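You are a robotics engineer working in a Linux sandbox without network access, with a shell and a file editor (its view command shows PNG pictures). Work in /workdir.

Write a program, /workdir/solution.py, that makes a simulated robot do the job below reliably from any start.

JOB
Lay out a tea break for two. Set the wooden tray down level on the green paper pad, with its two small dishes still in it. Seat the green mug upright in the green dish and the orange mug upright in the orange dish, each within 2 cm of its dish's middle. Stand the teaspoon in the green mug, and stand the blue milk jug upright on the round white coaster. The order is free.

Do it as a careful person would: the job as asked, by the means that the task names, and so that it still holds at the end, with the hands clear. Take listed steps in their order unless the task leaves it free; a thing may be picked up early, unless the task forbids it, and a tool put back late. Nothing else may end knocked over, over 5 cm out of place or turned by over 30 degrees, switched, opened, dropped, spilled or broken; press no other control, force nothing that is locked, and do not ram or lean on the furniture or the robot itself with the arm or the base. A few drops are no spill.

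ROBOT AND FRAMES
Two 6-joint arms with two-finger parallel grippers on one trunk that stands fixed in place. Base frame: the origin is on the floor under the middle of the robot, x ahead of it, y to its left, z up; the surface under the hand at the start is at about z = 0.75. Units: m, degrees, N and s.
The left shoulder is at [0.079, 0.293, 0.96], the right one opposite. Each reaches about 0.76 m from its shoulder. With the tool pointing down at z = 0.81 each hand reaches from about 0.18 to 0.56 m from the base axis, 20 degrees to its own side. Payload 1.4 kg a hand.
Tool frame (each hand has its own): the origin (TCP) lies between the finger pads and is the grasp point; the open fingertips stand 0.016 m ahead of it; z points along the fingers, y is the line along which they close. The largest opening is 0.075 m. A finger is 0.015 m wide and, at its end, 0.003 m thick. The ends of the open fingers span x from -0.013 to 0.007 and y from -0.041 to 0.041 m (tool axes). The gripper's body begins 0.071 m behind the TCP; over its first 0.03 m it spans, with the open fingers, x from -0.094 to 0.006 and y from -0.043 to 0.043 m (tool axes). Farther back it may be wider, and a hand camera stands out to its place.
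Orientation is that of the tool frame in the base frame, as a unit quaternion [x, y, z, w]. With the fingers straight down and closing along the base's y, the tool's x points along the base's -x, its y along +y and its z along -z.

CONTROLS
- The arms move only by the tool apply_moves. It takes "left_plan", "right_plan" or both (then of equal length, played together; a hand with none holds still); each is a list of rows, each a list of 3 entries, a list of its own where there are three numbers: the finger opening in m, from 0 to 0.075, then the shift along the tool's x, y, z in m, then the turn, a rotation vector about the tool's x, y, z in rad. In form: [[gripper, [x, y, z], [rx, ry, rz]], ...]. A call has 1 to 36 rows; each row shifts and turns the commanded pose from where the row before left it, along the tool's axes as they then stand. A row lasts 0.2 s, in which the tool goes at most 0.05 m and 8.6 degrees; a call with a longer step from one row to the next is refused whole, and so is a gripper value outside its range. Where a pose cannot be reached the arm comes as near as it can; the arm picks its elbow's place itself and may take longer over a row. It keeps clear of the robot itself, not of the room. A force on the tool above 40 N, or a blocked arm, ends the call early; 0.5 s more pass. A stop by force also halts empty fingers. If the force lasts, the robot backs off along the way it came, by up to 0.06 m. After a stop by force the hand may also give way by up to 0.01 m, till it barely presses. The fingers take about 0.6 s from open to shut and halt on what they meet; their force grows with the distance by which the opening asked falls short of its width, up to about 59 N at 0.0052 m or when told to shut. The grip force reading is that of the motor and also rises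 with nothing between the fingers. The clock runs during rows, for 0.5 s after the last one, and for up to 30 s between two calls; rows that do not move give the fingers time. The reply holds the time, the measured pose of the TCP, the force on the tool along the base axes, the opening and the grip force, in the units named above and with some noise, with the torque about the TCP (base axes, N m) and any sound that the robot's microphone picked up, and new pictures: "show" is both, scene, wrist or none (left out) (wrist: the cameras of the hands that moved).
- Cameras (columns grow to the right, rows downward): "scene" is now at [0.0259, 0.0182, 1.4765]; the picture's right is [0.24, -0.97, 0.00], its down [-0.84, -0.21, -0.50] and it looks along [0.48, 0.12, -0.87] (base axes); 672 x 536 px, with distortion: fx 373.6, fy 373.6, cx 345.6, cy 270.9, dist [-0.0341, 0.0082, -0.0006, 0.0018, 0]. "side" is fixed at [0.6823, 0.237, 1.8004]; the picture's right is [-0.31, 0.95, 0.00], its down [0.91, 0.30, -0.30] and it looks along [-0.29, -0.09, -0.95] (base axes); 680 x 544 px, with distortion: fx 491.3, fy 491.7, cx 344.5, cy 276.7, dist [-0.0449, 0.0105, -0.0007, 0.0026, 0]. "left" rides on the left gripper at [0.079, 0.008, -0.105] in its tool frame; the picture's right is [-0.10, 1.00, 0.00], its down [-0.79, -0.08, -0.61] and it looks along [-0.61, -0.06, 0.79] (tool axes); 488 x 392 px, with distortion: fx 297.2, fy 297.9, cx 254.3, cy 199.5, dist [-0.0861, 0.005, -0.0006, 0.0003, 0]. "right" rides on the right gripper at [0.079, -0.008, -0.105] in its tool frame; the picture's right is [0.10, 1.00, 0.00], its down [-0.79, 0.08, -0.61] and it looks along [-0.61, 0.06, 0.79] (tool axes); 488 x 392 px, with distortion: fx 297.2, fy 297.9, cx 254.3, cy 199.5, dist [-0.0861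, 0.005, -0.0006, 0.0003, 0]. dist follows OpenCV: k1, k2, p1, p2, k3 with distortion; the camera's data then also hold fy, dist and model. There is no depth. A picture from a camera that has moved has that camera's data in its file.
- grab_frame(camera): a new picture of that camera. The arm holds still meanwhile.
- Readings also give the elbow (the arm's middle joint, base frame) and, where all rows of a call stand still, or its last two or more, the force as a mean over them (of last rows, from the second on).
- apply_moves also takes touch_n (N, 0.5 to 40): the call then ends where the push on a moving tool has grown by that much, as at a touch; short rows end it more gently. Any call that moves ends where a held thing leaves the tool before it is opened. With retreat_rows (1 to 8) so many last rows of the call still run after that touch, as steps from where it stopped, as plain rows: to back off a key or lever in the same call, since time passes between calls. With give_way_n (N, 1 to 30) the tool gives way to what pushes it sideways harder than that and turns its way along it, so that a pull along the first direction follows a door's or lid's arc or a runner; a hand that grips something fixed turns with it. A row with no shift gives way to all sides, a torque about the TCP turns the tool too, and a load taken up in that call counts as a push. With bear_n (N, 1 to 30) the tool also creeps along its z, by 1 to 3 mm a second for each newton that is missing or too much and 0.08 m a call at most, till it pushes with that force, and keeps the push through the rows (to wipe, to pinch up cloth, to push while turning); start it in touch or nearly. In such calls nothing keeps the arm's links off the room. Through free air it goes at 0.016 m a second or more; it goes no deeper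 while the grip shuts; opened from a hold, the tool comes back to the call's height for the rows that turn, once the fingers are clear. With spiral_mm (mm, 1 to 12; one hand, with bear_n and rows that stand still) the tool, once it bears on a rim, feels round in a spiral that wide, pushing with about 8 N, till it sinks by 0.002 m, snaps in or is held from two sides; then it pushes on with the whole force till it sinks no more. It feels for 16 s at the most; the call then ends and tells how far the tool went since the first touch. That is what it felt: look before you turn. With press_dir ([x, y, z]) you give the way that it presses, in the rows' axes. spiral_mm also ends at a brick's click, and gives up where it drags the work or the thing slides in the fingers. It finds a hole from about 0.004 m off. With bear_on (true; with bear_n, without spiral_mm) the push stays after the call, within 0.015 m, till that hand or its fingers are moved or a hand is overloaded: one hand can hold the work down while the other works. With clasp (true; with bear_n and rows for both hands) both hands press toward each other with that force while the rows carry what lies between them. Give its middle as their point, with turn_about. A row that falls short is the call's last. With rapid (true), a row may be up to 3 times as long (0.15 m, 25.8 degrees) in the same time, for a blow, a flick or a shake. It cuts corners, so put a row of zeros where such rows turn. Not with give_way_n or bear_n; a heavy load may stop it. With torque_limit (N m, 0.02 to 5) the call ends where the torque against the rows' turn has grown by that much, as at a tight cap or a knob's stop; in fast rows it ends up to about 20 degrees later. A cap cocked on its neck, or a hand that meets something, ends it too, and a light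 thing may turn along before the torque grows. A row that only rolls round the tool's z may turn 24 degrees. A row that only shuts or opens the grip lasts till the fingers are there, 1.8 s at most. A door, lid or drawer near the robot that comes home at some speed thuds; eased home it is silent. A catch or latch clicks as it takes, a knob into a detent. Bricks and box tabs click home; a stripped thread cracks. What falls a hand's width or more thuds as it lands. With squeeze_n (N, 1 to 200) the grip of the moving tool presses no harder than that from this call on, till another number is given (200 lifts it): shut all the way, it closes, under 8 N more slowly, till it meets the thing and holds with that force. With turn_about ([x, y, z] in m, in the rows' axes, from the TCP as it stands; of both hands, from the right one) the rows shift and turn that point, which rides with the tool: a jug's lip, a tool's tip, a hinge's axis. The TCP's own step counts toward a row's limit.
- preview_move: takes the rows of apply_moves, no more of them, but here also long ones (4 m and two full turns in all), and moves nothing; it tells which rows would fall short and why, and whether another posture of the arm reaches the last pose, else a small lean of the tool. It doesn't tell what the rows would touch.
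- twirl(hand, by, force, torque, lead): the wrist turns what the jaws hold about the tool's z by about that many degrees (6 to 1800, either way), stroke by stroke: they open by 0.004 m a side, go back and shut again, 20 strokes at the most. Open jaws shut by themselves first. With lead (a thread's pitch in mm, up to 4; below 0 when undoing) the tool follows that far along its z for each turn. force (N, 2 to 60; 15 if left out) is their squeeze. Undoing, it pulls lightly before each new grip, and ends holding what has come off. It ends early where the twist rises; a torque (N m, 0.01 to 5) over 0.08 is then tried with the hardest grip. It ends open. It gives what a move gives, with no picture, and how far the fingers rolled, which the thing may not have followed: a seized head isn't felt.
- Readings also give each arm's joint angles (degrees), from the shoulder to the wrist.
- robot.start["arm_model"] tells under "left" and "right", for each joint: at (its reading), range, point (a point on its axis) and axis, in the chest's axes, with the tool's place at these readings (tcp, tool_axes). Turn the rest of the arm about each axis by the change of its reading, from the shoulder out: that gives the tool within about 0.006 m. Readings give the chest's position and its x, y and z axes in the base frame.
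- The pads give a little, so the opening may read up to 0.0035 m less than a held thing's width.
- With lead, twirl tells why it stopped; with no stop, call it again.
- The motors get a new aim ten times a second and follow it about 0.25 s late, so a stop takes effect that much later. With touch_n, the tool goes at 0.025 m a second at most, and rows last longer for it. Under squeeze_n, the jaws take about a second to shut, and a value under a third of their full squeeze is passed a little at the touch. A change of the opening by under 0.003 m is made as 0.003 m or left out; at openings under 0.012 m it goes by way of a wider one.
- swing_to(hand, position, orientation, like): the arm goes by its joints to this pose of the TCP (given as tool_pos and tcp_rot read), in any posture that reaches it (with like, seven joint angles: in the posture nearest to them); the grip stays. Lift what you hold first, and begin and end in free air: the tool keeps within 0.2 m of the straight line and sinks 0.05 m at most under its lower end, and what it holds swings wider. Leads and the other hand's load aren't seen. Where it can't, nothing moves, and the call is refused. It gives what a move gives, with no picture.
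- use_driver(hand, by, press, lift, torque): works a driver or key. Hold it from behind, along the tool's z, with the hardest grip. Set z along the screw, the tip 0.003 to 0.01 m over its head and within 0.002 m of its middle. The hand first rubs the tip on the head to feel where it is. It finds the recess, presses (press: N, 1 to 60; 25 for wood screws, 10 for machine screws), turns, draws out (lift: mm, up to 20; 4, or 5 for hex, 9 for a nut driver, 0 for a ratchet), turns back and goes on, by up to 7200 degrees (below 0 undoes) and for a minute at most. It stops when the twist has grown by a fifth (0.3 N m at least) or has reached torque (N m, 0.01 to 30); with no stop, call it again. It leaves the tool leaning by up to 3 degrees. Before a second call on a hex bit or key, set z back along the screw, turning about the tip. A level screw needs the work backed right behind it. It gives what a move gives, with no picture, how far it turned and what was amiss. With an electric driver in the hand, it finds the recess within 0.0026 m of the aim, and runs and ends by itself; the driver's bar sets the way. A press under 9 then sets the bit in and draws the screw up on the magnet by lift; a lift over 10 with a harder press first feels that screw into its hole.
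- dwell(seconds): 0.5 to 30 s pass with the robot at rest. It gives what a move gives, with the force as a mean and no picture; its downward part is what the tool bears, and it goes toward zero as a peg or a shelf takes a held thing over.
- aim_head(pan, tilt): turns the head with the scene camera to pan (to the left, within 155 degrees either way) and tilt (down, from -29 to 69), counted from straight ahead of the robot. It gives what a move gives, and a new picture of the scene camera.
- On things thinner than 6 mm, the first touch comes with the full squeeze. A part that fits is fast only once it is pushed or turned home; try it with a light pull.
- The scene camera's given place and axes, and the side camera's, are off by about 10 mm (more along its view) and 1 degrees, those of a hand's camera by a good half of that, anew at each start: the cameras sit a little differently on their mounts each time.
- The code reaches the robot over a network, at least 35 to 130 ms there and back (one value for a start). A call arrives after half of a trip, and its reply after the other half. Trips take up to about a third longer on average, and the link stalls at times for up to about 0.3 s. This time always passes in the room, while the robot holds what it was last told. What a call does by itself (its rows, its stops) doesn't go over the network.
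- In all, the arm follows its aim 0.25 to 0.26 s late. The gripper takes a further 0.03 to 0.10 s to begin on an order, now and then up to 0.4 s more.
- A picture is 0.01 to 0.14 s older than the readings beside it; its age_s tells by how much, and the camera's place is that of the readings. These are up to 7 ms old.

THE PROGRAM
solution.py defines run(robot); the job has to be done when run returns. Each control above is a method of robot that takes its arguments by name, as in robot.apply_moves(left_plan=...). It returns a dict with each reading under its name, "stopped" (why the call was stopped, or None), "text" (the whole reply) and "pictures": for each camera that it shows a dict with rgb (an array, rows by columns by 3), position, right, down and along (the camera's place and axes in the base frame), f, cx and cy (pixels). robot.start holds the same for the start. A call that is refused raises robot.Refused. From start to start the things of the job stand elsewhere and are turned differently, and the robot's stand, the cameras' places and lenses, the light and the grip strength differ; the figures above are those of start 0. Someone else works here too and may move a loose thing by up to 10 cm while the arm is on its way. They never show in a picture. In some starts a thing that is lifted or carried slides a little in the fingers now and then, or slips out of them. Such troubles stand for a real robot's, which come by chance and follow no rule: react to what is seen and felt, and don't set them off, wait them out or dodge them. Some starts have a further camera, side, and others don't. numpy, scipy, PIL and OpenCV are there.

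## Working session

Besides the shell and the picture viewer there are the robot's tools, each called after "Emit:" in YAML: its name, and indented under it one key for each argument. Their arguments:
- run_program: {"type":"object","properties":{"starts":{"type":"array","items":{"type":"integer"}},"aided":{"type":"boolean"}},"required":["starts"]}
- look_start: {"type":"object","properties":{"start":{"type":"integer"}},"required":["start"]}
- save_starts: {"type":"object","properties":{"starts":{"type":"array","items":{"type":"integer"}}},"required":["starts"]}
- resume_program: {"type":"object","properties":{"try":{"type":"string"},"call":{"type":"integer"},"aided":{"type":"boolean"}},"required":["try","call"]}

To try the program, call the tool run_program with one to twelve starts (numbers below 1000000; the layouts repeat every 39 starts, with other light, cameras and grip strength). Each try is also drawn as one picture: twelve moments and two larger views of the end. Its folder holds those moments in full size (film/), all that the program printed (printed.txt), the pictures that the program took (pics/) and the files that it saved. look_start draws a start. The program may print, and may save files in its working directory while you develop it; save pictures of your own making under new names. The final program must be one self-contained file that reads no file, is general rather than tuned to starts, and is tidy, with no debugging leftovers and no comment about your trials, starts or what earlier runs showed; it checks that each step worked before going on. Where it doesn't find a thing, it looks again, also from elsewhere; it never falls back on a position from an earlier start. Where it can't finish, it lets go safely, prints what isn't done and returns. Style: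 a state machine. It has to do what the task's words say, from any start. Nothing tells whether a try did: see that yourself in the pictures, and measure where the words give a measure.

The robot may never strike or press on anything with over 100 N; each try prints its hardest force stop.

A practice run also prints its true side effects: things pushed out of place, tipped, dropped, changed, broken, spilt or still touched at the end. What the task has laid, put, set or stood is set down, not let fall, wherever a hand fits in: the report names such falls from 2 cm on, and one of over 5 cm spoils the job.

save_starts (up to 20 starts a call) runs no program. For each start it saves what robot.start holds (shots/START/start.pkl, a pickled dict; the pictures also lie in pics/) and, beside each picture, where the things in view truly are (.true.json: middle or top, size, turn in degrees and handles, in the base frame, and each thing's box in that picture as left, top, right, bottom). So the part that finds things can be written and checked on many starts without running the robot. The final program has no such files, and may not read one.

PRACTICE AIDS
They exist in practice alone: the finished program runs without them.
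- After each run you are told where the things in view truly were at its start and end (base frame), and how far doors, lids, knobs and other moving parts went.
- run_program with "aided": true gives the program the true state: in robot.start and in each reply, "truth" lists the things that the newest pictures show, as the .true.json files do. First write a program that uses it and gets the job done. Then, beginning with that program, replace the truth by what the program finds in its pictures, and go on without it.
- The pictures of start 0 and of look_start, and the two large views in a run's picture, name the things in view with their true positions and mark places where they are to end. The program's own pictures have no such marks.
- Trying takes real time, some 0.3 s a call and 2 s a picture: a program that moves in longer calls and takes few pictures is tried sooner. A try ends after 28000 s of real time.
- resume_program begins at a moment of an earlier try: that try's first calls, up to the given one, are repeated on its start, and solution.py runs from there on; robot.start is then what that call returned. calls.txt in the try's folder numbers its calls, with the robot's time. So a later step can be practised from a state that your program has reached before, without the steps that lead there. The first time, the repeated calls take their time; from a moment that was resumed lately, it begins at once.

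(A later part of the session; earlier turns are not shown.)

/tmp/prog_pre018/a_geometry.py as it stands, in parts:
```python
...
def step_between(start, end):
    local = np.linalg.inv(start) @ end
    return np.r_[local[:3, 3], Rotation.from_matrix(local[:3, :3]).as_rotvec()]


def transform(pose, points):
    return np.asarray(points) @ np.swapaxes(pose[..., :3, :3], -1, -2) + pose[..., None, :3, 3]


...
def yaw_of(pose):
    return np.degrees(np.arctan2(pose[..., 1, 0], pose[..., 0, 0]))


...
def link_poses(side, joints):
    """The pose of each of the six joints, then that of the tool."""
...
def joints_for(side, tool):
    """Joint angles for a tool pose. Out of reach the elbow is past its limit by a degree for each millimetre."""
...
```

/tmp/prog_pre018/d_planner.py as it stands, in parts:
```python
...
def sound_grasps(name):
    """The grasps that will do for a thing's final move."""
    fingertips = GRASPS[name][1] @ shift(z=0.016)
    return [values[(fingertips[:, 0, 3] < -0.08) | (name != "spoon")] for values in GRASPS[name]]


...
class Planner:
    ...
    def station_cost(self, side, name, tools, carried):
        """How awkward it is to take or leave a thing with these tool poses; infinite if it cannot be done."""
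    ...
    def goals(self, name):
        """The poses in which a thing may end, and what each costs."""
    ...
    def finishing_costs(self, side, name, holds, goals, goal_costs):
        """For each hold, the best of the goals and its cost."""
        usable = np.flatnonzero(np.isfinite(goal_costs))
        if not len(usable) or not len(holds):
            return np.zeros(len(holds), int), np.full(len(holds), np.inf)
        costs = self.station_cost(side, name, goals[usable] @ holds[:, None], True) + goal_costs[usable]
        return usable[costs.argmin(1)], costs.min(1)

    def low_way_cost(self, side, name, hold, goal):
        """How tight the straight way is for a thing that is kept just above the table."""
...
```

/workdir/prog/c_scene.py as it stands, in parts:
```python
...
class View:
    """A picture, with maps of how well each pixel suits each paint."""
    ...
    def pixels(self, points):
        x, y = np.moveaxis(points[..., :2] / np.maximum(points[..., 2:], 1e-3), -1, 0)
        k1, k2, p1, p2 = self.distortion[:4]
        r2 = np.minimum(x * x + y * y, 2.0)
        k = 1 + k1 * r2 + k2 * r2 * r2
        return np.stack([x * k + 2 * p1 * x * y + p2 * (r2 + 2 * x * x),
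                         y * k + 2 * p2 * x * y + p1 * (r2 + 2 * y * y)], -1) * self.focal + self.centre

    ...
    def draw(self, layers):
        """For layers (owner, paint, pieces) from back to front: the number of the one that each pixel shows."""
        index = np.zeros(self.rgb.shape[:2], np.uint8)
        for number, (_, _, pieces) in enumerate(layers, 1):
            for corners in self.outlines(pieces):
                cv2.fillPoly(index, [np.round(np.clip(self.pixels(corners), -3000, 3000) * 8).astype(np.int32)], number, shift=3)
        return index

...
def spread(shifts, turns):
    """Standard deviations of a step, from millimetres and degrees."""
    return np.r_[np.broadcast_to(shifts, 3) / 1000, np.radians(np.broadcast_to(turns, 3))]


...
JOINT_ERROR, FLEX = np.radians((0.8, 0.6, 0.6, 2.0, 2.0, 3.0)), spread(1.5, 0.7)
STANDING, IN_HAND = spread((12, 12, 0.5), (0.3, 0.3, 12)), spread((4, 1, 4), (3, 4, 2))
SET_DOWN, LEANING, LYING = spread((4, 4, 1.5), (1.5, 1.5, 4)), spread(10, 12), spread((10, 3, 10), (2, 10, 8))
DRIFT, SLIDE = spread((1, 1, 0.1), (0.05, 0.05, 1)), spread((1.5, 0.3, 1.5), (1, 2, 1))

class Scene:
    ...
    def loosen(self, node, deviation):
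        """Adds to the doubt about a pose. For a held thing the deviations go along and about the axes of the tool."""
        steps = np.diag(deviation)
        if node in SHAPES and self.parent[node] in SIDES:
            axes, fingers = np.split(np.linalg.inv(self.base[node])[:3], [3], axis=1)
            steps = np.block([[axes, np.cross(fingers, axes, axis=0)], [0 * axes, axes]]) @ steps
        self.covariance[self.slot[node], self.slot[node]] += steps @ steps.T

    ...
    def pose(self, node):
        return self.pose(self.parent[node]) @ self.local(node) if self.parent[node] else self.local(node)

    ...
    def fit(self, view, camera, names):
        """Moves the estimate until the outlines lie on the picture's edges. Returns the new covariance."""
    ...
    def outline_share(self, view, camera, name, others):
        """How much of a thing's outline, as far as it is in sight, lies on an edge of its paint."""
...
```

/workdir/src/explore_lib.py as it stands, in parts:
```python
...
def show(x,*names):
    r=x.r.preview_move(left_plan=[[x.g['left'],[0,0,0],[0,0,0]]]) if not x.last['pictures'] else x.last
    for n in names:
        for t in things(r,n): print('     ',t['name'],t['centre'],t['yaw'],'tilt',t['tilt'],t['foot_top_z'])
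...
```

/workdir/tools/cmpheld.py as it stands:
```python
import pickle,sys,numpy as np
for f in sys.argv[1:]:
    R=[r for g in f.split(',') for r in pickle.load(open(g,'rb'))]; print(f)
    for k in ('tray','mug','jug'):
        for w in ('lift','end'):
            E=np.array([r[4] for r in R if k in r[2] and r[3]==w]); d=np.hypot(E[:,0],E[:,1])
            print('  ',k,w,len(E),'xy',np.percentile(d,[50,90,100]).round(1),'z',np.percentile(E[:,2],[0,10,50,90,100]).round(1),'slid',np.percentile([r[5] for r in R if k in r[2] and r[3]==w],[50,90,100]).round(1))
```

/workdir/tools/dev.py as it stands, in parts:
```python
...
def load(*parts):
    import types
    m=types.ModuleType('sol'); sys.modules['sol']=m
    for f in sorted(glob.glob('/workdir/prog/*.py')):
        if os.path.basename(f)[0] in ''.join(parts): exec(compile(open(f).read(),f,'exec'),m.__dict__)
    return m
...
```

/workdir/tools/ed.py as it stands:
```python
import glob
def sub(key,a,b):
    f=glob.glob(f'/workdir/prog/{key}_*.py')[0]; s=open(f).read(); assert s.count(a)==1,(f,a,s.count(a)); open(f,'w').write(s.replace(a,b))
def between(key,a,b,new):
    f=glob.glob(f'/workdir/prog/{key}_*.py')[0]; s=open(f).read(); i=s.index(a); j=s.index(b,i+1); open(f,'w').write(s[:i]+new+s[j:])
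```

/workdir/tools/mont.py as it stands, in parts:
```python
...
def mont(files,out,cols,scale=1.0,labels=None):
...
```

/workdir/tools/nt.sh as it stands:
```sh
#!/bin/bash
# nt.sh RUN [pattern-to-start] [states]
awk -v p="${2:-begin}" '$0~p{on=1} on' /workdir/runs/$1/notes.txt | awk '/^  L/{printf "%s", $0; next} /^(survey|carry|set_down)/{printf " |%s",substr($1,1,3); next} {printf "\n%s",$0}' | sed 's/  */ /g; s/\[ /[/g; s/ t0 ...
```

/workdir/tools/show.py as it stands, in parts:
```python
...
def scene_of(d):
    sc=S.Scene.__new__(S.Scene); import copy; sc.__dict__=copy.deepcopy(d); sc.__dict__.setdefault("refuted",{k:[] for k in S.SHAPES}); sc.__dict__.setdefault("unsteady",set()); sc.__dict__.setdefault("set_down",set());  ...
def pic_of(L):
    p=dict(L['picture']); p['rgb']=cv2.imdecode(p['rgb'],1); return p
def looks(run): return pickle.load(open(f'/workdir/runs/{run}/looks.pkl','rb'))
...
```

```bash
cd /workdir && python3 - <<'E'
import pickle,numpy as np
np.set_printoptions(precision=1,suppress=True)
A=[r for g in 'ab' for r in pickle.load(open(f'/tmp/h0{g}.pkl','rb'))]; B=[r for g in 'ab' for r in pickle.load(open(f'/tmp/h1{g}.pkl','rb'))]
B={r[:4]:r for r in B}
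for a in A:
    b=B.get(a[:4])
    if b and (np.linalg.norm(a[4]-b[4])>4 or max(a[5],b[5])>9 or abs(b[4]).max()>7): print(a[:4],a[4],'%.0f'%a[5],b[4],'%.0f'%b[5])
E
```

```text
('020_start41', 10, 'tray', 'end') [-3.8  0.5  2.9] 0 [2.2 0.7 1.7] 0
('020_start42', 7, 'tray', 'lift') [-5.8  1.   4.3] 10 [-6.3  2.1  4.3] 9
('020_start55', 9, 'tray', 'end') [-7.5 -3.2  6.4] 0 [-7.4 -3.1  6.1] 0
('020_start66', 6, 'tray', 'lift') [-3.6 -2.   4.8] 11 [-1.6  0.7  4.5] 4
('020_start73', 15, 'tray', 'lift') [ 1.8 17.8 -4.6] 15 [1.9 6.2 3.7] 4
('020_start73', 28, 'tray', 'lift') [-1.7 13.6 -5.4] 16 [-0.3  0.6  3.5] 2
('020_start75', 16, 'green mug', 'lift') [-1.2 -3.1  3.4] 9 [-3.7 -2.1  1.1] 7
('020_start77', 7, 'tray', 'lift') [-2.2 -4.2  8.7] 5 [-2.  -4.   8.6] 4
('020_start77', 22, 'green mug', 'end') [2.1 1.6 1.6] 0 [ 7.1 10.  -2.1] 0
('014_start20', 5, 'tray', 'lift') [2.1 0.3 1.5] 4 [-1.8 -2.   5.1] 3
('014_start20', 9, 'tray', 'end') [0.3 2.1 9.4] 0 [-0.9  1.1 10. ] 0
('014_start20', 36, 'jug', 'lift') [ 2.1 -1.3 10.5] 11 [ 4.2 -1.4 20.5] 0
('014_start20', 41, 'jug', 'end') [ 0.4 -2.9 13.2] 0 [-10.1  -2.8  18.8] 0
('014_start22', 35, 'orange mug', 'lift') [-1.2  2.3  5. ] 24 [-1.3  2.2  4.9] 24
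('014_start25', 19, 'green mug', 'end') [ 0.7 -0.4  5. ] 0 [-4.4 -2.4  1.5] 0
('015_start29', 31, 'orange mug', 'end') [-0.5  0.6  0.8] 0 [-3.7  4.2 -0.6] 0
('015_start29', 37, 'jug', 'lift') [-4.8 -0.7  1.8] 7 [ 0.2 -2.4  2.8] 1
('015_start29', 42, 'jug', 'end') [-0.9 -7.5  1.7] 0 [-1.4 -1.2  2.2] 0
('015_start32', 21, 'green mug', 'end') [ 2.1 -0.6  2.8] 0 [-3.7 -2.6  1.4] 0
```

```bash
cd /workdir && python3 - <<'E'
import sys; sys.path.insert(0,'tools')
from ed import *
sub('c',"spread((4, 1, 4), (3, 4, 2))","spread((4, 1.5, 6), (4, 5, 4))")
sub('c',"spread((1.5, 0.3, 1.5), (1, 2, 1))","spread((1.5, 1, 2), 2)")
E
export OMP_NUM_THREADS=1; (python3 tools/testheld.py /tmp/h1a.pkl $(ls runs | grep -E '^020') &  python3 tools/testheld.py /tmp/h1b.pkl $(ls runs | grep -E '^01[45]' | head -14); wait); python3 tools/cmpheld.py /tmp/h1a.pkl,/tmp/h1b.pkl;  cat > /tmp/diffh.py <<'E'
import pickle,numpy as np
np.set_printoptions(precision=1,suppress=True)
A=[r for g in 'ab' for r in pickle.load(open(f'/tmp/h0{g}.pkl','rb'))]; B=[r for g in 'ab' for r in pickle.load(open(f'/tmp/h1{g}.pkl','rb'))]
B={r[:4]:r for r in B}
for a in A:
    b=B.get(a[:4])
    if b and (np.linalg.norm(a[4]-b[4])>4 or max(a[5],b[5])>9 or abs(b[4]).max()>7): print(a[:4],a[4],'%.0f'%a[5],b[4],'%.0f'%b[5])
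E
python3 /tmp/diffh.py
```

```text
/tmp/h1a.pkl,/tmp/h1b.pkl
   tray lift 28 xy [ 2.1  6.9 15.2] z [-7.5 -0.2  2.9  5.2  8.7] slid [ 4.1  7.5 14.2]
   tray end 26 xy [3.2 5.6 8.5] z [1.  1.8 3.1 5.6 8.8] slid [0. 0. 0.]
   mug lift 53 xy [1.5 2.5 4.1] z [-0.3  1.6  2.6  4.   4.7] slid [ 2.5  3.7 24.6]
   mug end 51 xy [ 1.6  6.1 12.9] z [-2.3  0.1  1.7  3.   6.3] slid [0. 0. 0.]
   jug lift 27 xy [1.5 3.5 5.8] z [0.4 1.  2.1 4.2 9.6] slid [ 2.1  4.3 11.8]
   jug end 26 xy [2.6 6.6 8.6] z [-0.8  0.   1.9  3.4  8.6] slid [0. 0. 0.]
('020_start42', 7, 'tray', 'lift') [-5.8  1.   4.3] 10 [-6.8  1.5  4.4] 10
('020_start43', 32, 'orange mug', 'end') [ 0.3 -0.8  2.2] 0 [-10.5   0.6  -1.3] 0
('020_start55', 9, 'tray', 'end') [-7.5 -3.2  6.4] 0 [-7.9 -3.2  6. ] 0
('020_start66', 6, 'tray', 'lift') [-3.6 -2.   4.8] 11 [-3.7  0.   4.2] 6
('020_start69', 27, 'tray', 'end') [3.7 9.1 4.3] 0 [2.4 7.7 4.6] 0
('020_start73', 15, 'tray', 'lift') [ 1.8 17.8 -4.6] 15 [-0.9 15.2 -7.5] 14
('020_start73', 28, 'tray', 'lift') [-1.7 13.6 -5.4] 16 [-1.1 10.7 -3.1] 13
('020_start73', 43, 'tray', 'end') [-0.1 -1.7  7. ] 0 [-0.7 -2.6  7.7] 0
('020_start75', 16, 'green mug', 'lift') [-1.2 -3.1  3.4] 9 [-0.7 -2.6  3.4] 7
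('020_start77', 7, 'tray', 'lift') [-2.2 -4.2  8.7] 5 [-2.1 -4.2  8.7] 5
('020_start77', 22, 'green mug', 'end') [2.1 1.6 1.6] 0 [ 7.9 10.1  0.5] 0
('020_start77', 32, 'orange mug', 'end') [-0.5 -0.7  2.4] 0 [-9.9  3.5 -0.1] 0
('014_start20', 9, 'tray', 'end') [0.3 2.1 9.4] 0 [0.2 1.7 8.8] 0
('014_start20', 36, 'jug', 'lift') [ 2.1 -1.3 10.5] 11 [2.7 2.8 9.6] 12
('014_start20', 41, 'jug', 'end') [ 0.4 -2.9 13.2] 0 [ 8.5 -0.8  8.6] 0
('014_start22', 35, 'orange mug', 'lift') [-1.2  2.3  5. ] 24 [-1.   2.2  4.7] 25
('014_start24', 30, 'orange mug', 'end') [-0.3 -0.1  1.1] 0 [-10.9   3.8  -2.3] 0
('014_start25', 19, 'green mug', 'end') [ 0.7 -0.4  5. ] 0 [-5.8 -1.9  3. ] 0
('015_start29', 31, 'orange mug', 'end') [-0.5  0.6  0.8] 0 [-8.7  3.5 -1.7] 0
('015_start29', 37, 'jug', 'lift') [-4.8 -0.7  1.8] 7 [-0.3 -4.4  2.7] 2
('015_start29', 42, 'jug', 'end') [-0.9 -7.5  1.7] 0 [-1.4 -1.1  2.1] 0
```

```bash
cd /workdir && python3 - <<'E'
import sys; sys.path.insert(0,'tools')
from ed import *
sub('c',"spread((4, 1.5, 6), (4, 5, 4))","spread((4, 1, 7), (2, 3, 2))")
sub('c',"spread((1.5, 1, 2), 2)","spread((1.5, 0.3, 2), (0.7, 1, 0.7))")
E
export OMP_NUM_THREADS=1; (python3 tools/testheld.py /tmp/h1a.pkl $(ls runs | grep -E '^020') &  python3 tools/testheld.py /tmp/h1b.pkl $(ls runs | grep -E '^01[45]' | head -14); wait); python3 tools/cmpheld.py /tmp/h1a.pkl,/tmp/h1b.pkl; python3 /tmp/diffh.py
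```

```text
/tmp/h1a.pkl,/tmp/h1b.pkl
   tray lift 28 xy [1.7 5.3 7. ] z [-1.5  1.7  3.1  5.2  8.7] slid [3.2 6.3 9.7]
   tray end 26 xy [2.9 5.  8.2] z [1.1 1.8 2.8 5.5 8.9] slid [0. 0. 0.]
   mug lift 53 xy [1.6 2.7 4.1] z [-0.4  1.4  2.2  3.7  4.6] slid [ 2.9  4.8 24.7]
   mug end 51 xy [1.2 2.  2.3] z [-0.1  0.3  1.6  3.   6.7] slid [0. 0. 0.]
   jug lift 27 xy [1.6 3.2 7.7] z [0.4 1.1 2.1 4.2 6.9] slid [ 2.   4.4 14.1]
   jug end 26 xy [ 2.6  6.9 10.7] z [-1.   0.7  1.9  3.5 11.1] slid [0. 0. 0.]
('020_start41', 10, 'tray', 'end') [-3.8  0.5  2.9] 0 [1.9 0.4 1.9] 0
('020_start42', 7, 'tray', 'lift') [-5.8  1.   4.3] 10 [-6.9  1.6  4.4] 10
('020_start55', 9, 'tray', 'end') [-7.5 -3.2  6.4] 0 [-7.6 -3.2  6.3] 0
('020_start66', 6, 'tray', 'lift') [-3.6 -2.   4.8] 11 [-6.5 -0.2  4.5] 9
('020_start73', 15, 'tray', 'lift') [ 1.8 17.8 -4.6] 15 [0.7 0.9 3.1] 6
('020_start73', 28, 'tray', 'lift') [-1.7 13.6 -5.4] 16 [-0.1  0.6  3.5] 2
('020_start73', 43, 'tray', 'end') [-0.1 -1.7  7. ] 0 [-0.4 -2.1  7.3] 0
('020_start75', 16, 'green mug', 'lift') [-1.2 -3.1  3.4] 9 [-4.1  0.4  1.1] 8
('020_start77', 7, 'tray', 'lift') [-2.2 -4.2  8.7] 5 [-2.1 -4.4  8.7] 5
('014_start20', 9, 'tray', 'end') [0.3 2.1 9.4] 0 [1.2 2.3 8.9] 0
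('014_start20', 36, 'jug', 'lift') [ 2.1 -1.3 10.5] 11 [4.5 6.2 6.9] 14
('014_start20', 41, 'jug', 'end') [ 0.4 -2.9 13.2] 0 [10.4 -2.6 11.1] 0
('014_start22', 35, 'orange mug', 'lift') [-1.2  2.3  5. ] 24 [-1.   2.2  4.6] 25
('015_start29', 37, 'jug', 'lift') [-4.8 -0.7  1.8] 7 [-0.3 -4.   2.9] 3
('015_start29', 42, 'jug', 'end') [-0.9 -7.5  1.7] 0 [-1.4 -1.2  2.1] 0
```

```bash
cd /workdir && cat > /tmp/p69.py <<'E'
import sys; sys.path.insert(0,'tools')
import show
from show import *
S=show.S=load('abcd')
LK=looks(sys.argv[1])
for i in map(int,sys.argv[2:]):
    sc=scene_of(LK[i]['after']); P=S.Planner(sc); name='tray'
    print(i,{k:(np.round(sc.pose(k)[:2,3]*1000).astype(int).tolist(),round(float(S.yaw_of(sc.pose(k))))) for k in ('tray','pad','orange mug','spoon')})
    grasps,holds,costs=S.sound_grasps(name); goals,gc=P.goals(name); side='right'
    st=P.station_cost(side,name,sc.pose(name)@grasps,False); taking=costs+st
    short=[i for i in np.argsort(taking)[:200] if np.isfinite(taking[i])]
    goal,leaving=P.finishing_costs(side,name,holds[short],goals,gc)
    low=np.array([P.low_way_cost(side,name,holds[i],goals[j]) for i,j in zip(short,goal)]); total=taking[short]+leaving+low
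    for k in np.argsort(total)[:6]:
        T=sc.pose(name)@grasps[short[k]]
        print('   rank',k,'total %.1f grasp %.1f st %.1f leave %.1f (goal %.1f) low %.1f'%(total[k],costs[short[k]],st[short[k]],leaving[k],gc[goal[k]],low[k]),np.round(T[:3,3]*1000).astype(int),np.round(S.joints_for(side,T)).astype(int),np.round(S.joints_for(side,goals[goal[k]]@holds[short[k]])).astype(int))
E
OMP_NUM_THREADS=1 python3 /tmp/p69.py 020_start69 1 8 10
```

```text
1 {'tray': ([447, -410], -46), 'pad': ([275, -229], -46), 'orange mug': ([205, -455], -171), 'spoon': ([309, -592], -32)}
   rank 0 total 5.6 grasp 0.0 st 0.8 leave 3.9 (goal 3.9) low 0.9 [ 504 -469  778] [-16  61  58  61   0 -60] [ 11  28 118  34   0 -33]
   rank 1 total 5.6 grasp 0.0 st 0.8 leave 3.9 (goal 3.9) low 0.9 [ 503 -470  778] [-18  58  64  56  -4 -62] [  9  24 123  29  -3 -34]
   rank 2 total 5.7 grasp 0.0 st 0.8 leave 3.9 (goal 3.9) low 0.9 [ 502 -471  778] [-20  55  69  51  -9 -63] [  8  21 127  24  -6 -36]
   rank 3 total 5.7 grasp 0.0 st 0.9 leave 3.9 (goal 3.9) low 0.9 [ 505 -468  778] [-15  65  51  66   4 -58] [ 12  32 113  40   3 -31]
   rank 4 total 5.7 grasp 0.5 st 0.4 leave 3.9 (goal 3.9) low 0.9 [ 511 -461  778] [-17  60  61  57  -4 -60] [ 11  26 120  30  -3 -33]
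   rank 6 total 5.8 grasp 0.5 st 0.5 leave 3.9 (goal 3.9) low 0.9 [ 512 -460  778] [-15  63  54  62   0 -59] [ 12  30 115  36   0 -32]
8 {'tray': ([461, -409], -46), 'pad': ([291, -232], -46), 'orange mug': ([223, -458], -171), 'spoon': ([328, -594], -31)}
   rank 0 total 2.7 grasp 0.0 st 0.8 leave 1.3 (goal 1.3) low 0.6 [ 518 -469  778] [-17  62  56  60  -4 -62] [  7  25 122  29  -3 -37]
   rank 1 total 2.8 grasp 0.0 st 0.9 leave 1.3 (goal 1.3) low 0.6 [ 519 -468  778] [-16  66  49  65   0 -60] [  9  28 117  35   0 -35]
   rank 2 total 2.8 grasp 0.0 st 0.8 leave 1.3 (goal 1.3) low 0.6 [ 517 -470  778] [-19  59  62  55  -9 -63] [  5  22 126  24  -6 -39]
   rank 4 total 2.9 grasp 0.5 st 0.5 leave 1.3 (goal 1.3) low 0.6 [ 526 -460  778] [-16  64  52  61  -4 -60] [  8  26 119  30  -3 -36]
   rank 5 total 2.9 grasp 0.5 st 0.5 leave 1.3 (goal 1.3) low 0.6 [ 525 -461  778] [-18  61  59  56  -9 -62] [  7  23 124  25  -6 -37]
   rank 6 total 2.9 grasp 0.1 st 0.9 leave 1.4 (goal 1.3) low 0.6 [ 516 -471  778] [-21  56  67  51 -13 -64] [  3  19 131  19 -10 -40]
10 {'tray': ([460, -409], -46), 'pad': ([290, -232], -46), 'orange mug': ([223, -458], -171), 'spoon': ([328, -594], -31)}
   rank 0 total 2.8 grasp 0.0 st 0.8 leave 1.4 (goal 1.3) low 0.6 [ 516 -469  778] [-17  62  57  59  -4 -61] [  7  25 122  29  -3 -37]
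   rank 1 total 2.8 grasp 0.0 st 0.9 leave 1.4 (goal 1.3) low 0.6 [ 517 -468  778] [-16  65  50  65   0 -60] [  9  28 117  35   0 -36]
   rank 2 total 2.9 grasp 0.0 st 0.9 leave 1.4 (goal 1.3) low 0.6 [ 515 -470  778] [-19  58  63  54  -9 -63] [  5  22 126  24  -6 -39]
   rank 4 total 2.9 grasp 0.5 st 0.5 leave 1.3 (goal 1.3) low 0.6 [ 525 -460  778] [-16  63  53  61  -4 -60] [  8  26 119  30  -3 -36]
   rank 6 total 3.0 grasp 0.5 st 0.5 leave 1.4 (goal 1.3) low 0.6 [ 524 -461  778] [-18  60  60  56  -9 -61] [  7  23 124  25  -6 -37]
   rank 7 total 3.0 grasp 0.1 st 0.9 leave 1.4 (goal 1.3) low 0.6 [ 514 -471  778] [-21  56  68  50 -14 -64] [  3  19 131  19 -10 -40]
```

```bash
cd /workdir && cat > /tmp/q69.py <<'E'
import sys; sys.path.insert(0,'tools')
from show import *
np.set_printoptions(precision=1)
LK=looks(sys.argv[1])
for i in map(int,sys.argv[2:]):
    sc=scene_of(LK[i]['after']); s='right'
    print(i,'read',sc.joints[s],'true',S.joints_for(s,sc.pose(s)),'corr',np.degrees(sc.mean[sc.slot[s+' joints']]),'flex',sc.mean[sc.slot[s]]*[1e3,1e3,1e3,57,57,57],'tray',sc.pose('tray')[:3,3]*1000,'hand',sc.pose(s)[:3,3]*1000)
E
OMP_NUM_THREADS=1 python3 /tmp/q69.py 020_start69 1 2 3 4 5 6 7 8 9 10 11 15;  OMP_NUM_THREADS=1 python3 tools/show.py 020_start69 2 6 7 9
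```

```text
1 read [-49.    4.6  89.7  75.6  -0.7  -4. ] true [-49.    4.6  89.7  75.6  -0.7  -4. ] corr [0. 0. 0. 0. 0. 0.] flex [0. 0. 0. 0. 0. 0.] tray [ 446.7 -409.7  750. ] hand [ 248.7 -518.7 1020.2]
2 read [-16.2  58.1  39.9  81.8   0.1 -59.9] true [-17.4  55.1  45.8  77.1   3.2 -64.4] corr [-1.2  0.1  0.2 -0.8  3.1 -4. ] flex [ 1.2  0.8  0.5  1.1 -0.5 -0.4] tray [ 454.7 -408.6  750. ] hand [ 501.  -489.9  885. ]
3 read [-14.3  63.6  44.5  73.6  -2.8 -55.8] true [-15.6  59.9  51.8  67.5   0.1 -60.7] corr [-1.2 -0.   0.4 -1.2  3.  -4.2] flex [ 1.8  1.5  0.3  1.4 -0.9 -0.6] tray [ 458.6 -408.6  750. ] hand [ 511.4 -466.6  816.5]
4 read [-14.2  69.9  33.3  80.5  -2.7 -55.4] true [-15.6  65.1  42.8  73.2   0.2 -60.1] corr [-1.2 -0.1  0.5 -1.4  3.  -4.1] flex [ 1.3  1.1  0.   1.4 -1.  -0.5] tray [ 458.  -408.8  750. ] hand [ 516.7 -467.4  813.4]
5 read [-14.1  64.6  41.3  75.7  -2.8 -55.7] true [-15.6  59.1  51.8  66.9  -0.1 -61. ] corr [-1.4 -0.4  0.7 -1.8  3.  -4.4] flex [ 1.6  2.  -0.1  1.9 -1.5 -0.8] tray [ 463.2 -410.5  750.2] hand [ 516.8 -467.   823.6]
6 read [-14.   73.3  34.   76.5  -2.6 -55.7] true [-15.5  66.2  47.7  65.8   0.2 -61.3] corr [-1.3 -0.2  0.5 -1.8  3.1 -4.5] flex [ 1.9  2.8 -0.   2.  -1.5 -0.9] tray [ 467.1 -411.8  750.2] hand [ 521.8 -468.4  781.7]
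7 read [-14.1  80.3  24.8  82.1  -2.9 -55.6] true [-15.5  72.1  41.   70.4  -0.1 -61. ] corr [-1.3 -0.2  0.5 -1.8  3.1 -4.5] flex [ 1.6  2.4 -0.1  1.7 -1.2 -0.8] tray [ 467.1 -411.8  750.2] hand [ 516.  -466.3  761.7]
8 read [-48.1   5.1  87.4  77.9  -4.3   0.2] true [-49.3   4.6  88.1  76.1  -1.   -3.9] corr [-1.4 -0.3  0.5 -1.6  3.  -4.2] flex [ 0.2  0.4 -0.   0.2 -0.2 -0.1] tray [ 461.2 -409.4  750.1] hand [ 250.5 -521.8 1027.3]
9 read [-15.3  65.2  25.9  88.6  -6.9 -56.9] true [-16.7  64.6  27.1  86.6  -3.8 -61.1] corr [-1.4 -0.3  0.5 -1.6  3.1 -4.2] flex [ 0.1  0.1 -0.   0.1 -0.  -0. ] tray [ 461.2 -409.4  750.1] hand [ 522.5 -467.6  882.9]
10 read [-47.6   5.5  87.1  77.2  -4.1   0.2] true [-49.    5.3  87.6  75.6  -1.   -4. ] corr [-1.4 -0.3  0.5 -1.6  3.1 -4.2] flex [ 0.  0. -0.  0. -0. -0.] tray [ 459.9 -408.8  750. ] hand [ 254.9 -524.2 1026.2]
11 read [  1.5  33.2  85.1  70.3   4.9 -39.1] true [ -0.1  30.3  88.7  64.3   7.7 -43.6] corr [-1.4 -0.4  0.5 -2.6  3.2 -4. ] flex [ 0.3 -0.7 -0.4  1.5 -2.2  0.1] tray [ 464.  -408.   750.2] hand [ 411.2 -352.6  888.9]
15 read [  0.9  44.4  93.7  53.9   4.1 -39.7] true [ -0.5  41.6  97.8  47.3   7.1 -44.5] corr [-1.3 -0.5  0.6 -2.9  3.2 -4.1] flex [-0.1 -0.2 -0.5  1.7 -2.1 -0.3] tray [ 465.  -407.7  750.3] hand [ 401.8 -354.   780.9]
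```

View /workdir/out/m1.png

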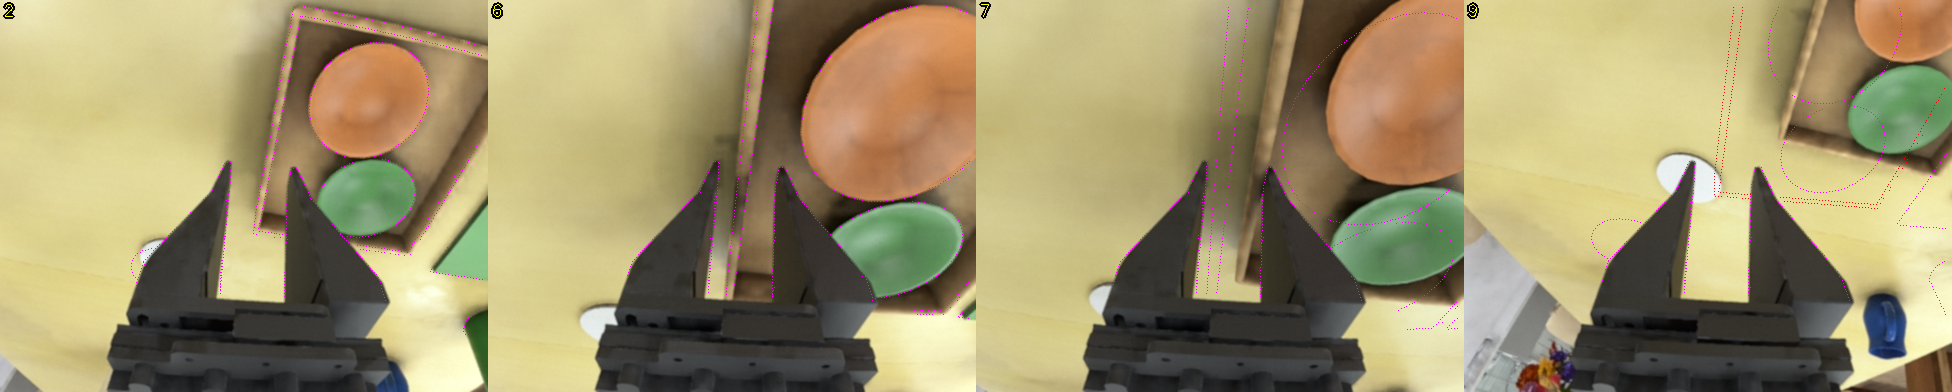

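```bash
cd /workdir && cat > /tmp/r69.py <<'E'
import sys; sys.path.insert(0,'tools')
from show import *
import copy
np.set_printoptions(precision=1)
ims=[]
for run,i in (('020_start69',7),('020_start69',9),('016_start30',14)):
    L=looks(run)[i]; p=pic_of(L); s='right'; best=None
    v=S.View(p); print(run,i,'age',p.get('age_s'))
    for d in ([0]*6,*[np.eye(6)[j]*a for j in (3,4,5) for a in (-16,-8,8,16)]):
        sc=scene_of(L['before']); sl=sc.slot[s+' joints']; c0=sc.mean[sl].copy(); sc.mean[sl]+=np.radians(d); sc.loosen(s+' joints',np.radians([1,2,2,6,6,6]))
        names=['tray','green dish','orange dish','coaster','pad','jug']
        for _ in range(2): sc.fit(v,s,names)
        q=np.mean([sc.outline_share(v,s,k,names) for k in names[:4]])
        if best is None or q>best[0]: best=(q,sc,np.degrees(sc.mean[sl]-c0))
    q,sc,d=best; b=scene_of(L['before'])
    print('  share %.2f'%q,'joint change',d,'read',sc.joints[s],'hand step',S.step_between(b.pose(s),sc.pose(s))*[1e3,1e3,1e3,57,57,57],'hand',sc.pose(s)[:3,3]*1000)
    ims.append(draw(S,sc,p,s))
mont(ims,'out/m1.png',3,1,range(3))
E
OMP_NUM_THREADS=1 python3 /tmp/r69.py; OMP_NUM_THREADS=1 python3 tools/aims.py 016_start30 30 42
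```

```text
020_start69 7 age 0.027
  share 0.67 joint change [ 0.3 -3.1 -0.7 -2.7  0.3 -0.2] read [-14.1  80.3  24.8  82.1  -2.9 -55.6] hand step [-12.3 -18.8 -28.3   6.1  -3.1  -0.5] hand [ 539.7 -471.2  788.4]
020_start69 9 age 0.044
  share 0.84 joint change [-0.5 -5.  -2.2 -5.9 -0.9 -0.8] read [-15.3  65.2  25.9  88.6  -6.9 -56.9] hand step [-19.1 -32.1 -52.3  11.6  -7.4  -1.4] hand [ 556.1 -480.   936.2]
016_start30 14 age 0.025
  share 0.81 joint change [-0.1 -4.8 -2.5 -5.7 -0.1  0.8] read [-16.5  72.   18.9  91.2  -6.7 -55.3] hand step [-23.2 -30.7 -52.2  11.2  -7.2  -0.2] hand [ 570.6 -461.5  911.8]
30 r cmd [-16.5  63.2  52.2  64.5  -8.4 -56.3] got-cmd [-0.1 -0.  -0.   0.   0.   0. ] F [-1.  -0.5  0.7] 
31 r cmd [-17.7  58.8  39.   81.7  -8.7 -57.5] got-cmd [ 0.2  0.7  1.  -0.6  0.2  0.5] F [ 3.2 -0.7 -2.5] 
33 r cmd [-51.5   5.2  88.6  79.3  -3.6  -1. ] got-cmd [ 0.1  0.4  0.5 -0.6 -0.3 -0.4] F [ 0.7  0.5 -1.9] 
35 r cmd [-16.2  67.1  23.8  87.4  -6.9 -55.9] got-cmd [-0.3  4.8 -4.9  3.8  0.2  0.6] F [ 8.6 -2.4 -1.8] 
37 r cmd [-16.5  71.7  19.3  87.   -6.7 -55.3] got-cmd [-0.1  0.4 -0.6  0.6  0.1 -0.1] F [ 2.9 -1.5  0.5] STOP
38 r cmd [-16.5  71.8  19.3  87.   -6.6 -55.4] got-cmd [-0.   0.6 -0.8  0.4 -0.1 -0. ] F [ 3.3 -1.7 -0.5] 
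39 r cmd [-16.5  71.8  19.3  87.   -6.6 -55.4] got-cmd [-0.   0.6 -0.6  0.4 -0.1 -0. ] F [ 2.9 -0.6 -1.8] 
40 r cmd [-17.1  63.   18.9  87.2  -6.9 -56. ] got-cmd [ 0.2  0.2 -0.   0.4  0.1  0.2] F [-3.5  0.7 -1.2] 
41 r cmd [-50.8   4.8  89.9  78.   -2.6  -0.9] got-cmd [ 0.2 -0.6  2.9 -1.9 -0.2 -0.2] F [-2.7  3.6 -4. ] STOP
42 r cmd [-50.6   4.1  92.8  76.1  -2.8  -1.1] got-cmd [-0.  -0.1 -0.2 -0.2 -0.  -0.1] F [-0.5  3.2 -3.7] 
```

```bash
cd /workdir && cat > solution.py <<'E'
import pickle
def run(robot):
    out=[robot.start]
    for cam in ('scene','side','right'):
        try: out.append(robot.grab_frame(camera=cam))
        except robot.Refused as e: print(e)
    r=robot.dwell(seconds=2); print(r['text'][300:900]); out.append(r)
    out.append(robot.grab_frame(camera='right'))
    pickle.dump(out,open('o.pkl','wb'))
E
sed -n 24,32p runs/020_start69/calls.txt | cut -c1-150
```

```text
24 57.0 s apply_moves
25 58.0 s aim_head
26 64.8 s apply_moves
27 64.9 s grab_frame
28 66.1 s apply_moves
29 67.3 s apply_moves
30 70.3 s apply_moves
31 75.0 s apply_moves
32 76.5 s apply_moves
```

Emit:
resume_program:
  try: "020_start69"
  call: 26

```text
start 69: the program ran to its end; ended at 68 s after 5 calls; force stops 0; side effects: none; picture: runs/021_start69/film.png
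truly, at the start (base frame, m): finished work tray middle [0.46, -0.389, 0.765], turned -135.0 degrees; paper pad middle [0.286, -0.21, 0.753], turned 135.0 degrees; mug middle [0.409, -0.03, 0.797], turned -135.0 degrees; clay trinket dish middle [0.48, -0.347, 0.764], turned -135.0 degrees; mug middle [0.207, -0.449, 0.797], turned -135.0 degrees; clay trinket dish middle [0.439, -0.431, 0.764], turned -135.0 degrees; teaspoon middle [0.286, -0.549, 0.757], turned -30.0 degrees; milk jug middle [0.611, 0.037, 0.8], turned -113.0 degrees; coaster blank middle [0.74, -0.366, 0.752], turned 60.0 degrees
truly, at the end (base frame, m): finished work tray middle [0.456, -0.387, 0.765], turned -136.0 degrees; paper pad middle [0.286, -0.21, 0.753], turned 135.0 degrees; mug middle [0.409, -0.03, 0.797], turned -135.0 degrees; clay trinket dish middle [0.477, -0.345, 0.764], turned -136.0 degrees; mug middle [0.207, -0.449, 0.797], turned -135.0 degrees; clay trinket dish middle [0.435, -0.428, 0.764], turned -136.0 degrees; teaspoon middle [0.286, -0.549, 0.757], turned -30.0 degrees; milk jug middle [0.611, 0.037, 0.8], turned -113.0 degrees; coaster blank middle [0.74, -0.366, 0.752], turned 60.0 degrees
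-3.7]
left_elbow: [0.09, 0.334, 1.2232]
right_tool_pos: [0.5219, -0.444, 0.8766]
right_tcp_rot: [-0.354, 0.933, 0.048, 0.035]
right_wrist_force: [9.9, -4.1, 0.5]
right_mean force: [10.4, -3.3, 0.42]
right_moment: [-0.01, 0.12, -0.05]
right_finger_gap: 0.0299
right_gripper_force: 0.1
right_joint angles: [-15.3, 65.7, 0.0, 26.4, 88.0, 83.2, -56.9]
right_elbow: [0.3108, -0.369, 1.0691]
chest position: [-0.0001, -0.0, 0.9601]
chest axes: [[1.0, 0.0, 0.0], [0.0, 1.0, 0.0], [0.0, 0.0, 1.0]]
head pan, tilt: [-21.7, 55.0]
stops so far: 1
```

```bash
cd /workdir && ls runs/021_start69 runs/021_start69/pics; cat > /tmp/s69.py <<'E'
import sys; sys.path.insert(0,'tools')
from show import *
O=pickle.load(open('runs/021_start69/o.pkl','rb')); L=looks('020_start69')[9]; sc=scene_of(L['before']); ims=[]
for o in O[1:]:
    for cam,p in o.get('pictures',{}).items():
        im=p['rgb'][...,::-1].copy(); v=S.View(p)
        if cam!='right':
            if cam=='side': sc.base['side camera']=v.given_pose
            into=np.linalg.inv(sc.pose(cam+' camera')); links=S.link_poses('right',S.joints_for('right',sc.pose('right')))
            pts=np.array([l[:3,3] for l in links]); px=v.pixels(S.transform(into,pts))
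            im=cv2.resize(im,None,fx=2,fy=2); cv2.polylines(im,[(px*2).astype(np.int32)],False,(255,0,255),1)
            for q in px: cv2.circle(im,tuple((q*2).astype(int)),3,(0,0,255),-1)
            im=cv2.getRectSubPix(im,(650,650),tuple(px[2:].mean(0)*2))
        ims.append(cv2.resize(im,(650,650 if cam!='right' else 522)))
ims=[np.vstack([i,np.zeros((650-len(i),650,3),np.uint8)]) for i in ims]
mont(ims[:3],'out/m1.png',3,1,range(3))
E
OMP_NUM_THREADS=1 python3 /tmp/s69.py
```

```text
runs/021_start69:
calls.txt
film
film.png
o.pkl
pics
printed.txt
solution.py

runs/021_start69/pics:
036_scene.json
036_scene.png
037_side.json
037_side.png
038_right.json
038_right.png
040_right.json
040_right.png
```

View /workdir/out/m1.png

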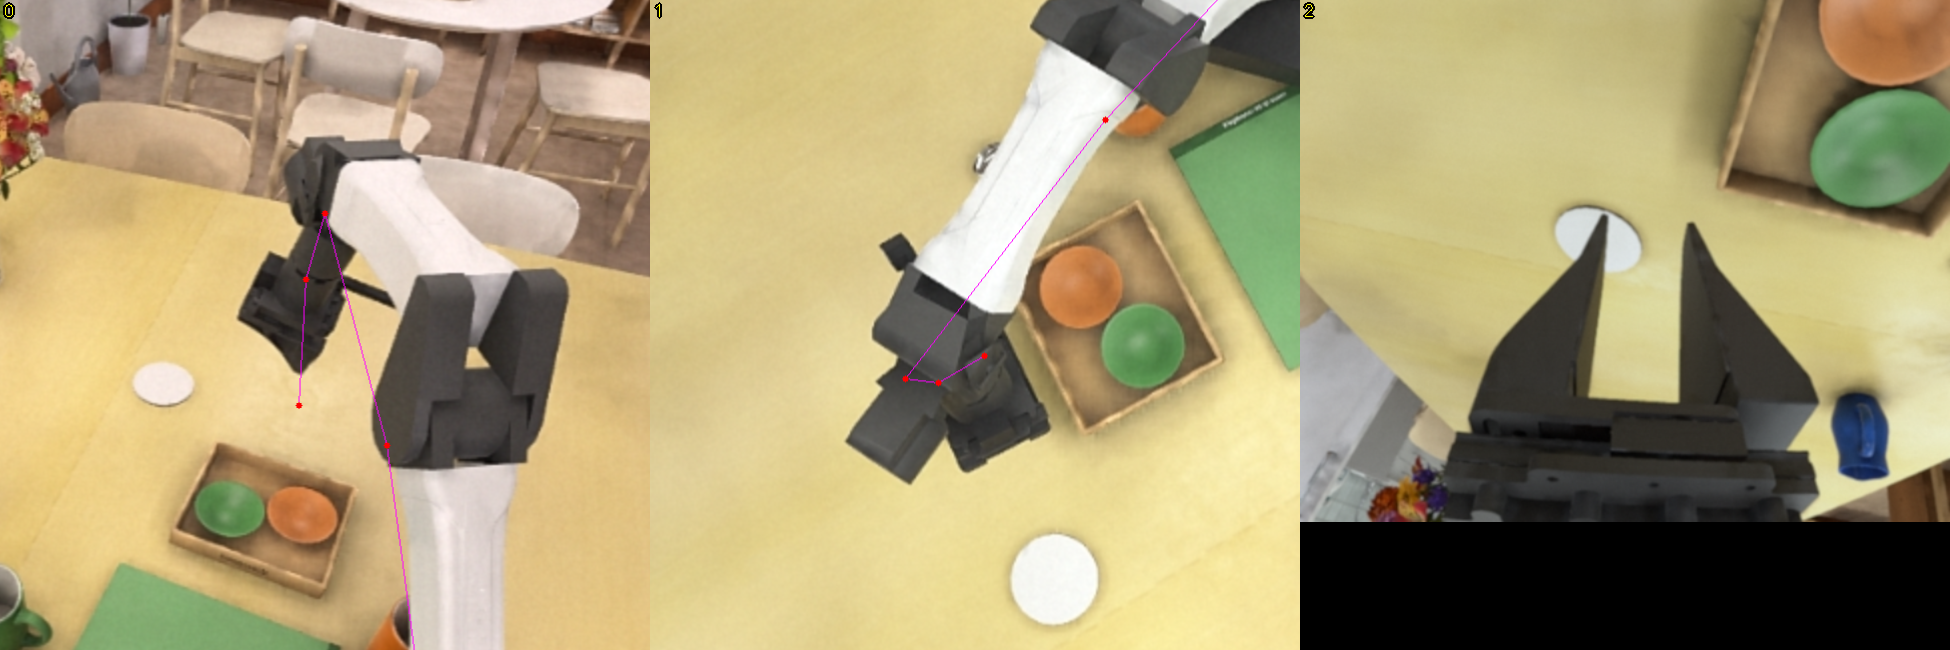

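```bash
cd /workdir && cat > /tmp/scan.py <<'E'
import sys; sys.path.insert(0,'tools')
from show import *
np.set_printoptions(precision=0)
rows=[]
for run in sorted(os.listdir('runs')):
    if run<'013' or not os.path.exists(f'runs/{run}/looks.pkl'): continue
    for i,L in enumerate(looks(run)):
        s=L['camera']
        if s not in S.SIDES: continue
        a,b=L['after'],L['before']; j=a['joints'][s]; sl=a['slot'][s]
        st=S.step_between(scene_of(b).pose(s),scene_of(a).pose(s))
        rows.append((run,i,s,j,np.degrees(np.linalg.norm(a['mean'][sl][3:])),np.degrees(np.linalg.norm(st[3:])),sorted(a['missing']-b['missing'])))
pickle.dump(rows,open('/tmp/scan.pkl','wb'))
J=np.array([r[3] for r in rows]); F=np.array([r[4] for r in rows]); M=np.array([bool(r[6]) for r in rows])
for e0,e1 in ((0,23),(23,28),(28,35),(35,45),(45,60),(60,180)):
    print(e0,e1,*['| %4d fl %.1f/%.1f miss %d'%(m.sum(),*(np.percentile(F[m],[50,100]) if m.any() else (0,0)),M[m].sum()) for p0,p1 in ((-90,30),(30,55),(55,70),(70,80),(80,99)) for m in [(J[:,2]>=e0)&(J[:,2]<e1)&(J[:,3]>=p0)&(J[:,3]<p1)]])
for r in rows:
    if r[6]: print(r[0],r[1],r[2],r[3],r[6])
E
OMP_NUM_THREADS=1 python3 /tmp/scan.py
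```

```text
0 23 |    7 fl 0.2/0.2 miss 0 |    0 fl 0.0/0.0 miss 0 |    2 fl 1.0/1.2 miss 0 |    6 fl 0.9/1.4 miss 0 |   13 fl 0.5/1.1 miss 1
23 28 |    4 fl 0.2/0.2 miss 0 |    3 fl 0.5/0.6 miss 0 |    2 fl 1.2/1.2 miss 0 |    4 fl 0.7/1.1 miss 0 |    8 fl 0.6/2.3 miss 1
28 35 |    1 fl 0.2/0.2 miss 0 |    5 fl 0.2/0.5 miss 0 |    7 fl 0.6/1.6 miss 0 |   13 fl 1.1/2.7 miss 0 |   13 fl 0.5/1.8 miss 0
35 45 |   22 fl 0.4/1.2 miss 1 |   24 fl 0.4/1.0 miss 0 |   36 fl 0.5/1.3 miss 0 |   25 fl 1.0/2.5 miss 0 |   10 fl 0.7/1.3 miss 1
45 60 |   97 fl 0.3/1.8 miss 2 |   69 fl 0.5/1.6 miss 1 |   81 fl 0.6/1.7 miss 0 |   31 fl 0.5/2.2 miss 1 |    9 fl 0.7/1.8 miss 0
60 180 |  552 fl 0.4/2.1 miss 5 |  568 fl 0.5/2.7 miss 1 |  483 fl 0.5/2.7 miss 7 |   81 fl 0.5/2.6 miss 7 |   61 fl 0.5/1.3 miss 0
013_start11 23 left [ -9.  -9. 124.  73.   5. -37.] ['green mug']
013_start11 26 left [-13.  -7. 123.  75.  -4.  18.] ['green mug']
013_start11 29 left [ -5. -10. 125.  75.  -3.  13.] ['green mug']
013_start11 32 left [-10.  -9. 125.  74.   4. -28.] ['green mug']
013_start11 35 left [-17.  -9. 124.  74.  -5.  30.] ['green mug']
013_start11 38 left [  1. -12. 126.  73.   6. -44.] ['green mug']
013_start11 73 left [-32.  70.  49.  26. -24. -36.] ['spoon']
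013_start11 78 left [-30.  74.  41.  30. -23. -34.] ['spoon']
013_start15 21 left [  1.  23. 102.  56. -10. -72.] ['green mug']
013_start15 25 left [ -2.  40.  84.  55. -10. -62.] ['green mug']
013_start15 27 left [-5. 36. 68. 79. -1. 72.] ['green mug']
014_start11 69 left [-19.  55.  73.  41.  28.  71.] ['spoon']
014_start22 62 right [ 0. 58. 58. 45. -1. -6.] ['spoon']
015_start28 66 right [ 51.   8. 143. -46.   5.   5.] ['green mug']
015_start36 39 right [-7. 30. 90. 55. 10. 71.] ['orange mug']
015_start36 41 right [ -8.  42.  55.  73.  -6. -51.] ['orange mug']
015_start36 46 right [-9. 29. 76. 63.  5. 22.] ['orange mug']
015_start36 51 right [  0.  52.  39.  84.   1. -89.] ['orange mug']
015_start36 57 right [-2. 42. 70. 58.  7. 37.] ['orange mug']
015_start36 62 right [-10.  38.  63.  68.  -2. -23.] ['orange mug']
015_start36 68 right [-6. 30. 90. 58. 11. 87.] ['orange mug']
016_start30 14 right [-16.  72.  19.  91.  -7. -55.] ['tray']
017_start10 3 right [-13.  56.  68.  13.  -4.  -2.] ['spoon']
017_start38 4 right [-6. 58. 66. 18. -9. -6.] ['spoon']
020_start40 52 right [ -8.  55.  74.  27. -16. -27.] ['spoon']
020_start66 57 right [ 6. 70. 50. 24. 23. 28.] ['spoon']
020_start69 9 right [-15.  65.  26.  89.  -7. -57.] ['tray']
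020_start77 67 right [ 24.   7. 146. -42. -49. -10.] ['green mug']
```

```bash
cd /workdir && for n in 66 60 40; do echo == $n; tools/nt.sh 020_start$n "^approach.*spoon" 30 330 | sed '1i'; done; for n in 75 47 55 77 40 43; do echo == $n; grep -E "^(approach|back_off|recover|search|drag)|STOP" runs/020_start$n/notes.txt | cut -c1-110 | awk '{printf "%s | ", $1" "$4" "$5" "$NF}' ; echo; done
```

```text
== 66
== 60
== 40
== 75
approach tray r tilt40 | approach green mug tilt9 | approach orange mug tilt10 | approach jug l tilt50 | approach spoon* r tilt39 | approach spoon r tilt9 | 
== 47
approach tray l tilt4 | approach green mug tilt0 | approach orange mug tilt0 | approach jug l tilt50 | approach spoon* r tilt40 | approach spoon r tilt10 | 
== 55
approach tray r tilt35 | approach green mug tilt0 | back_off green mug -1] | approach green mug tilt10 | approach orange mug tilt10 | approach jug l tilt60 | approach spoon* r tilt30 | approach spoon r tilt10 | 
== 77
approach tray r tilt30 | approach green mug tilt0 | approach orange mug tilt0 | approach jug l tilt50 | approach spoon* r tilt40 | approach spoon r tilt9 | search   t301 | 
== 40
approach tray l tilt45 | approach green mug tilt9 | back_off green mug 3] | approach green mug tilt10 | approach orange mug tilt9 | approach jug l tilt59 | approach spoon r tilt29 | back_off spoon r 0] | approach spoon r tilt29 | 
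== 43
approach tray r tilt19 | approach green mug tilt10 | back_off green mug -4] | approach green mug tilt9 | approach orange mug tilt0 | approach jug l tilt50 | approach spoon r tilt29 | sed: -e expression #1, char 2: expected \ after 'a', 'c' or 'i'
sed: -e expression #1, char 2: expected \ after 'a', 'c' or 'i'
sed: -e expression #1, char 2: expected \ after 'a', 'c' or 'i'
```

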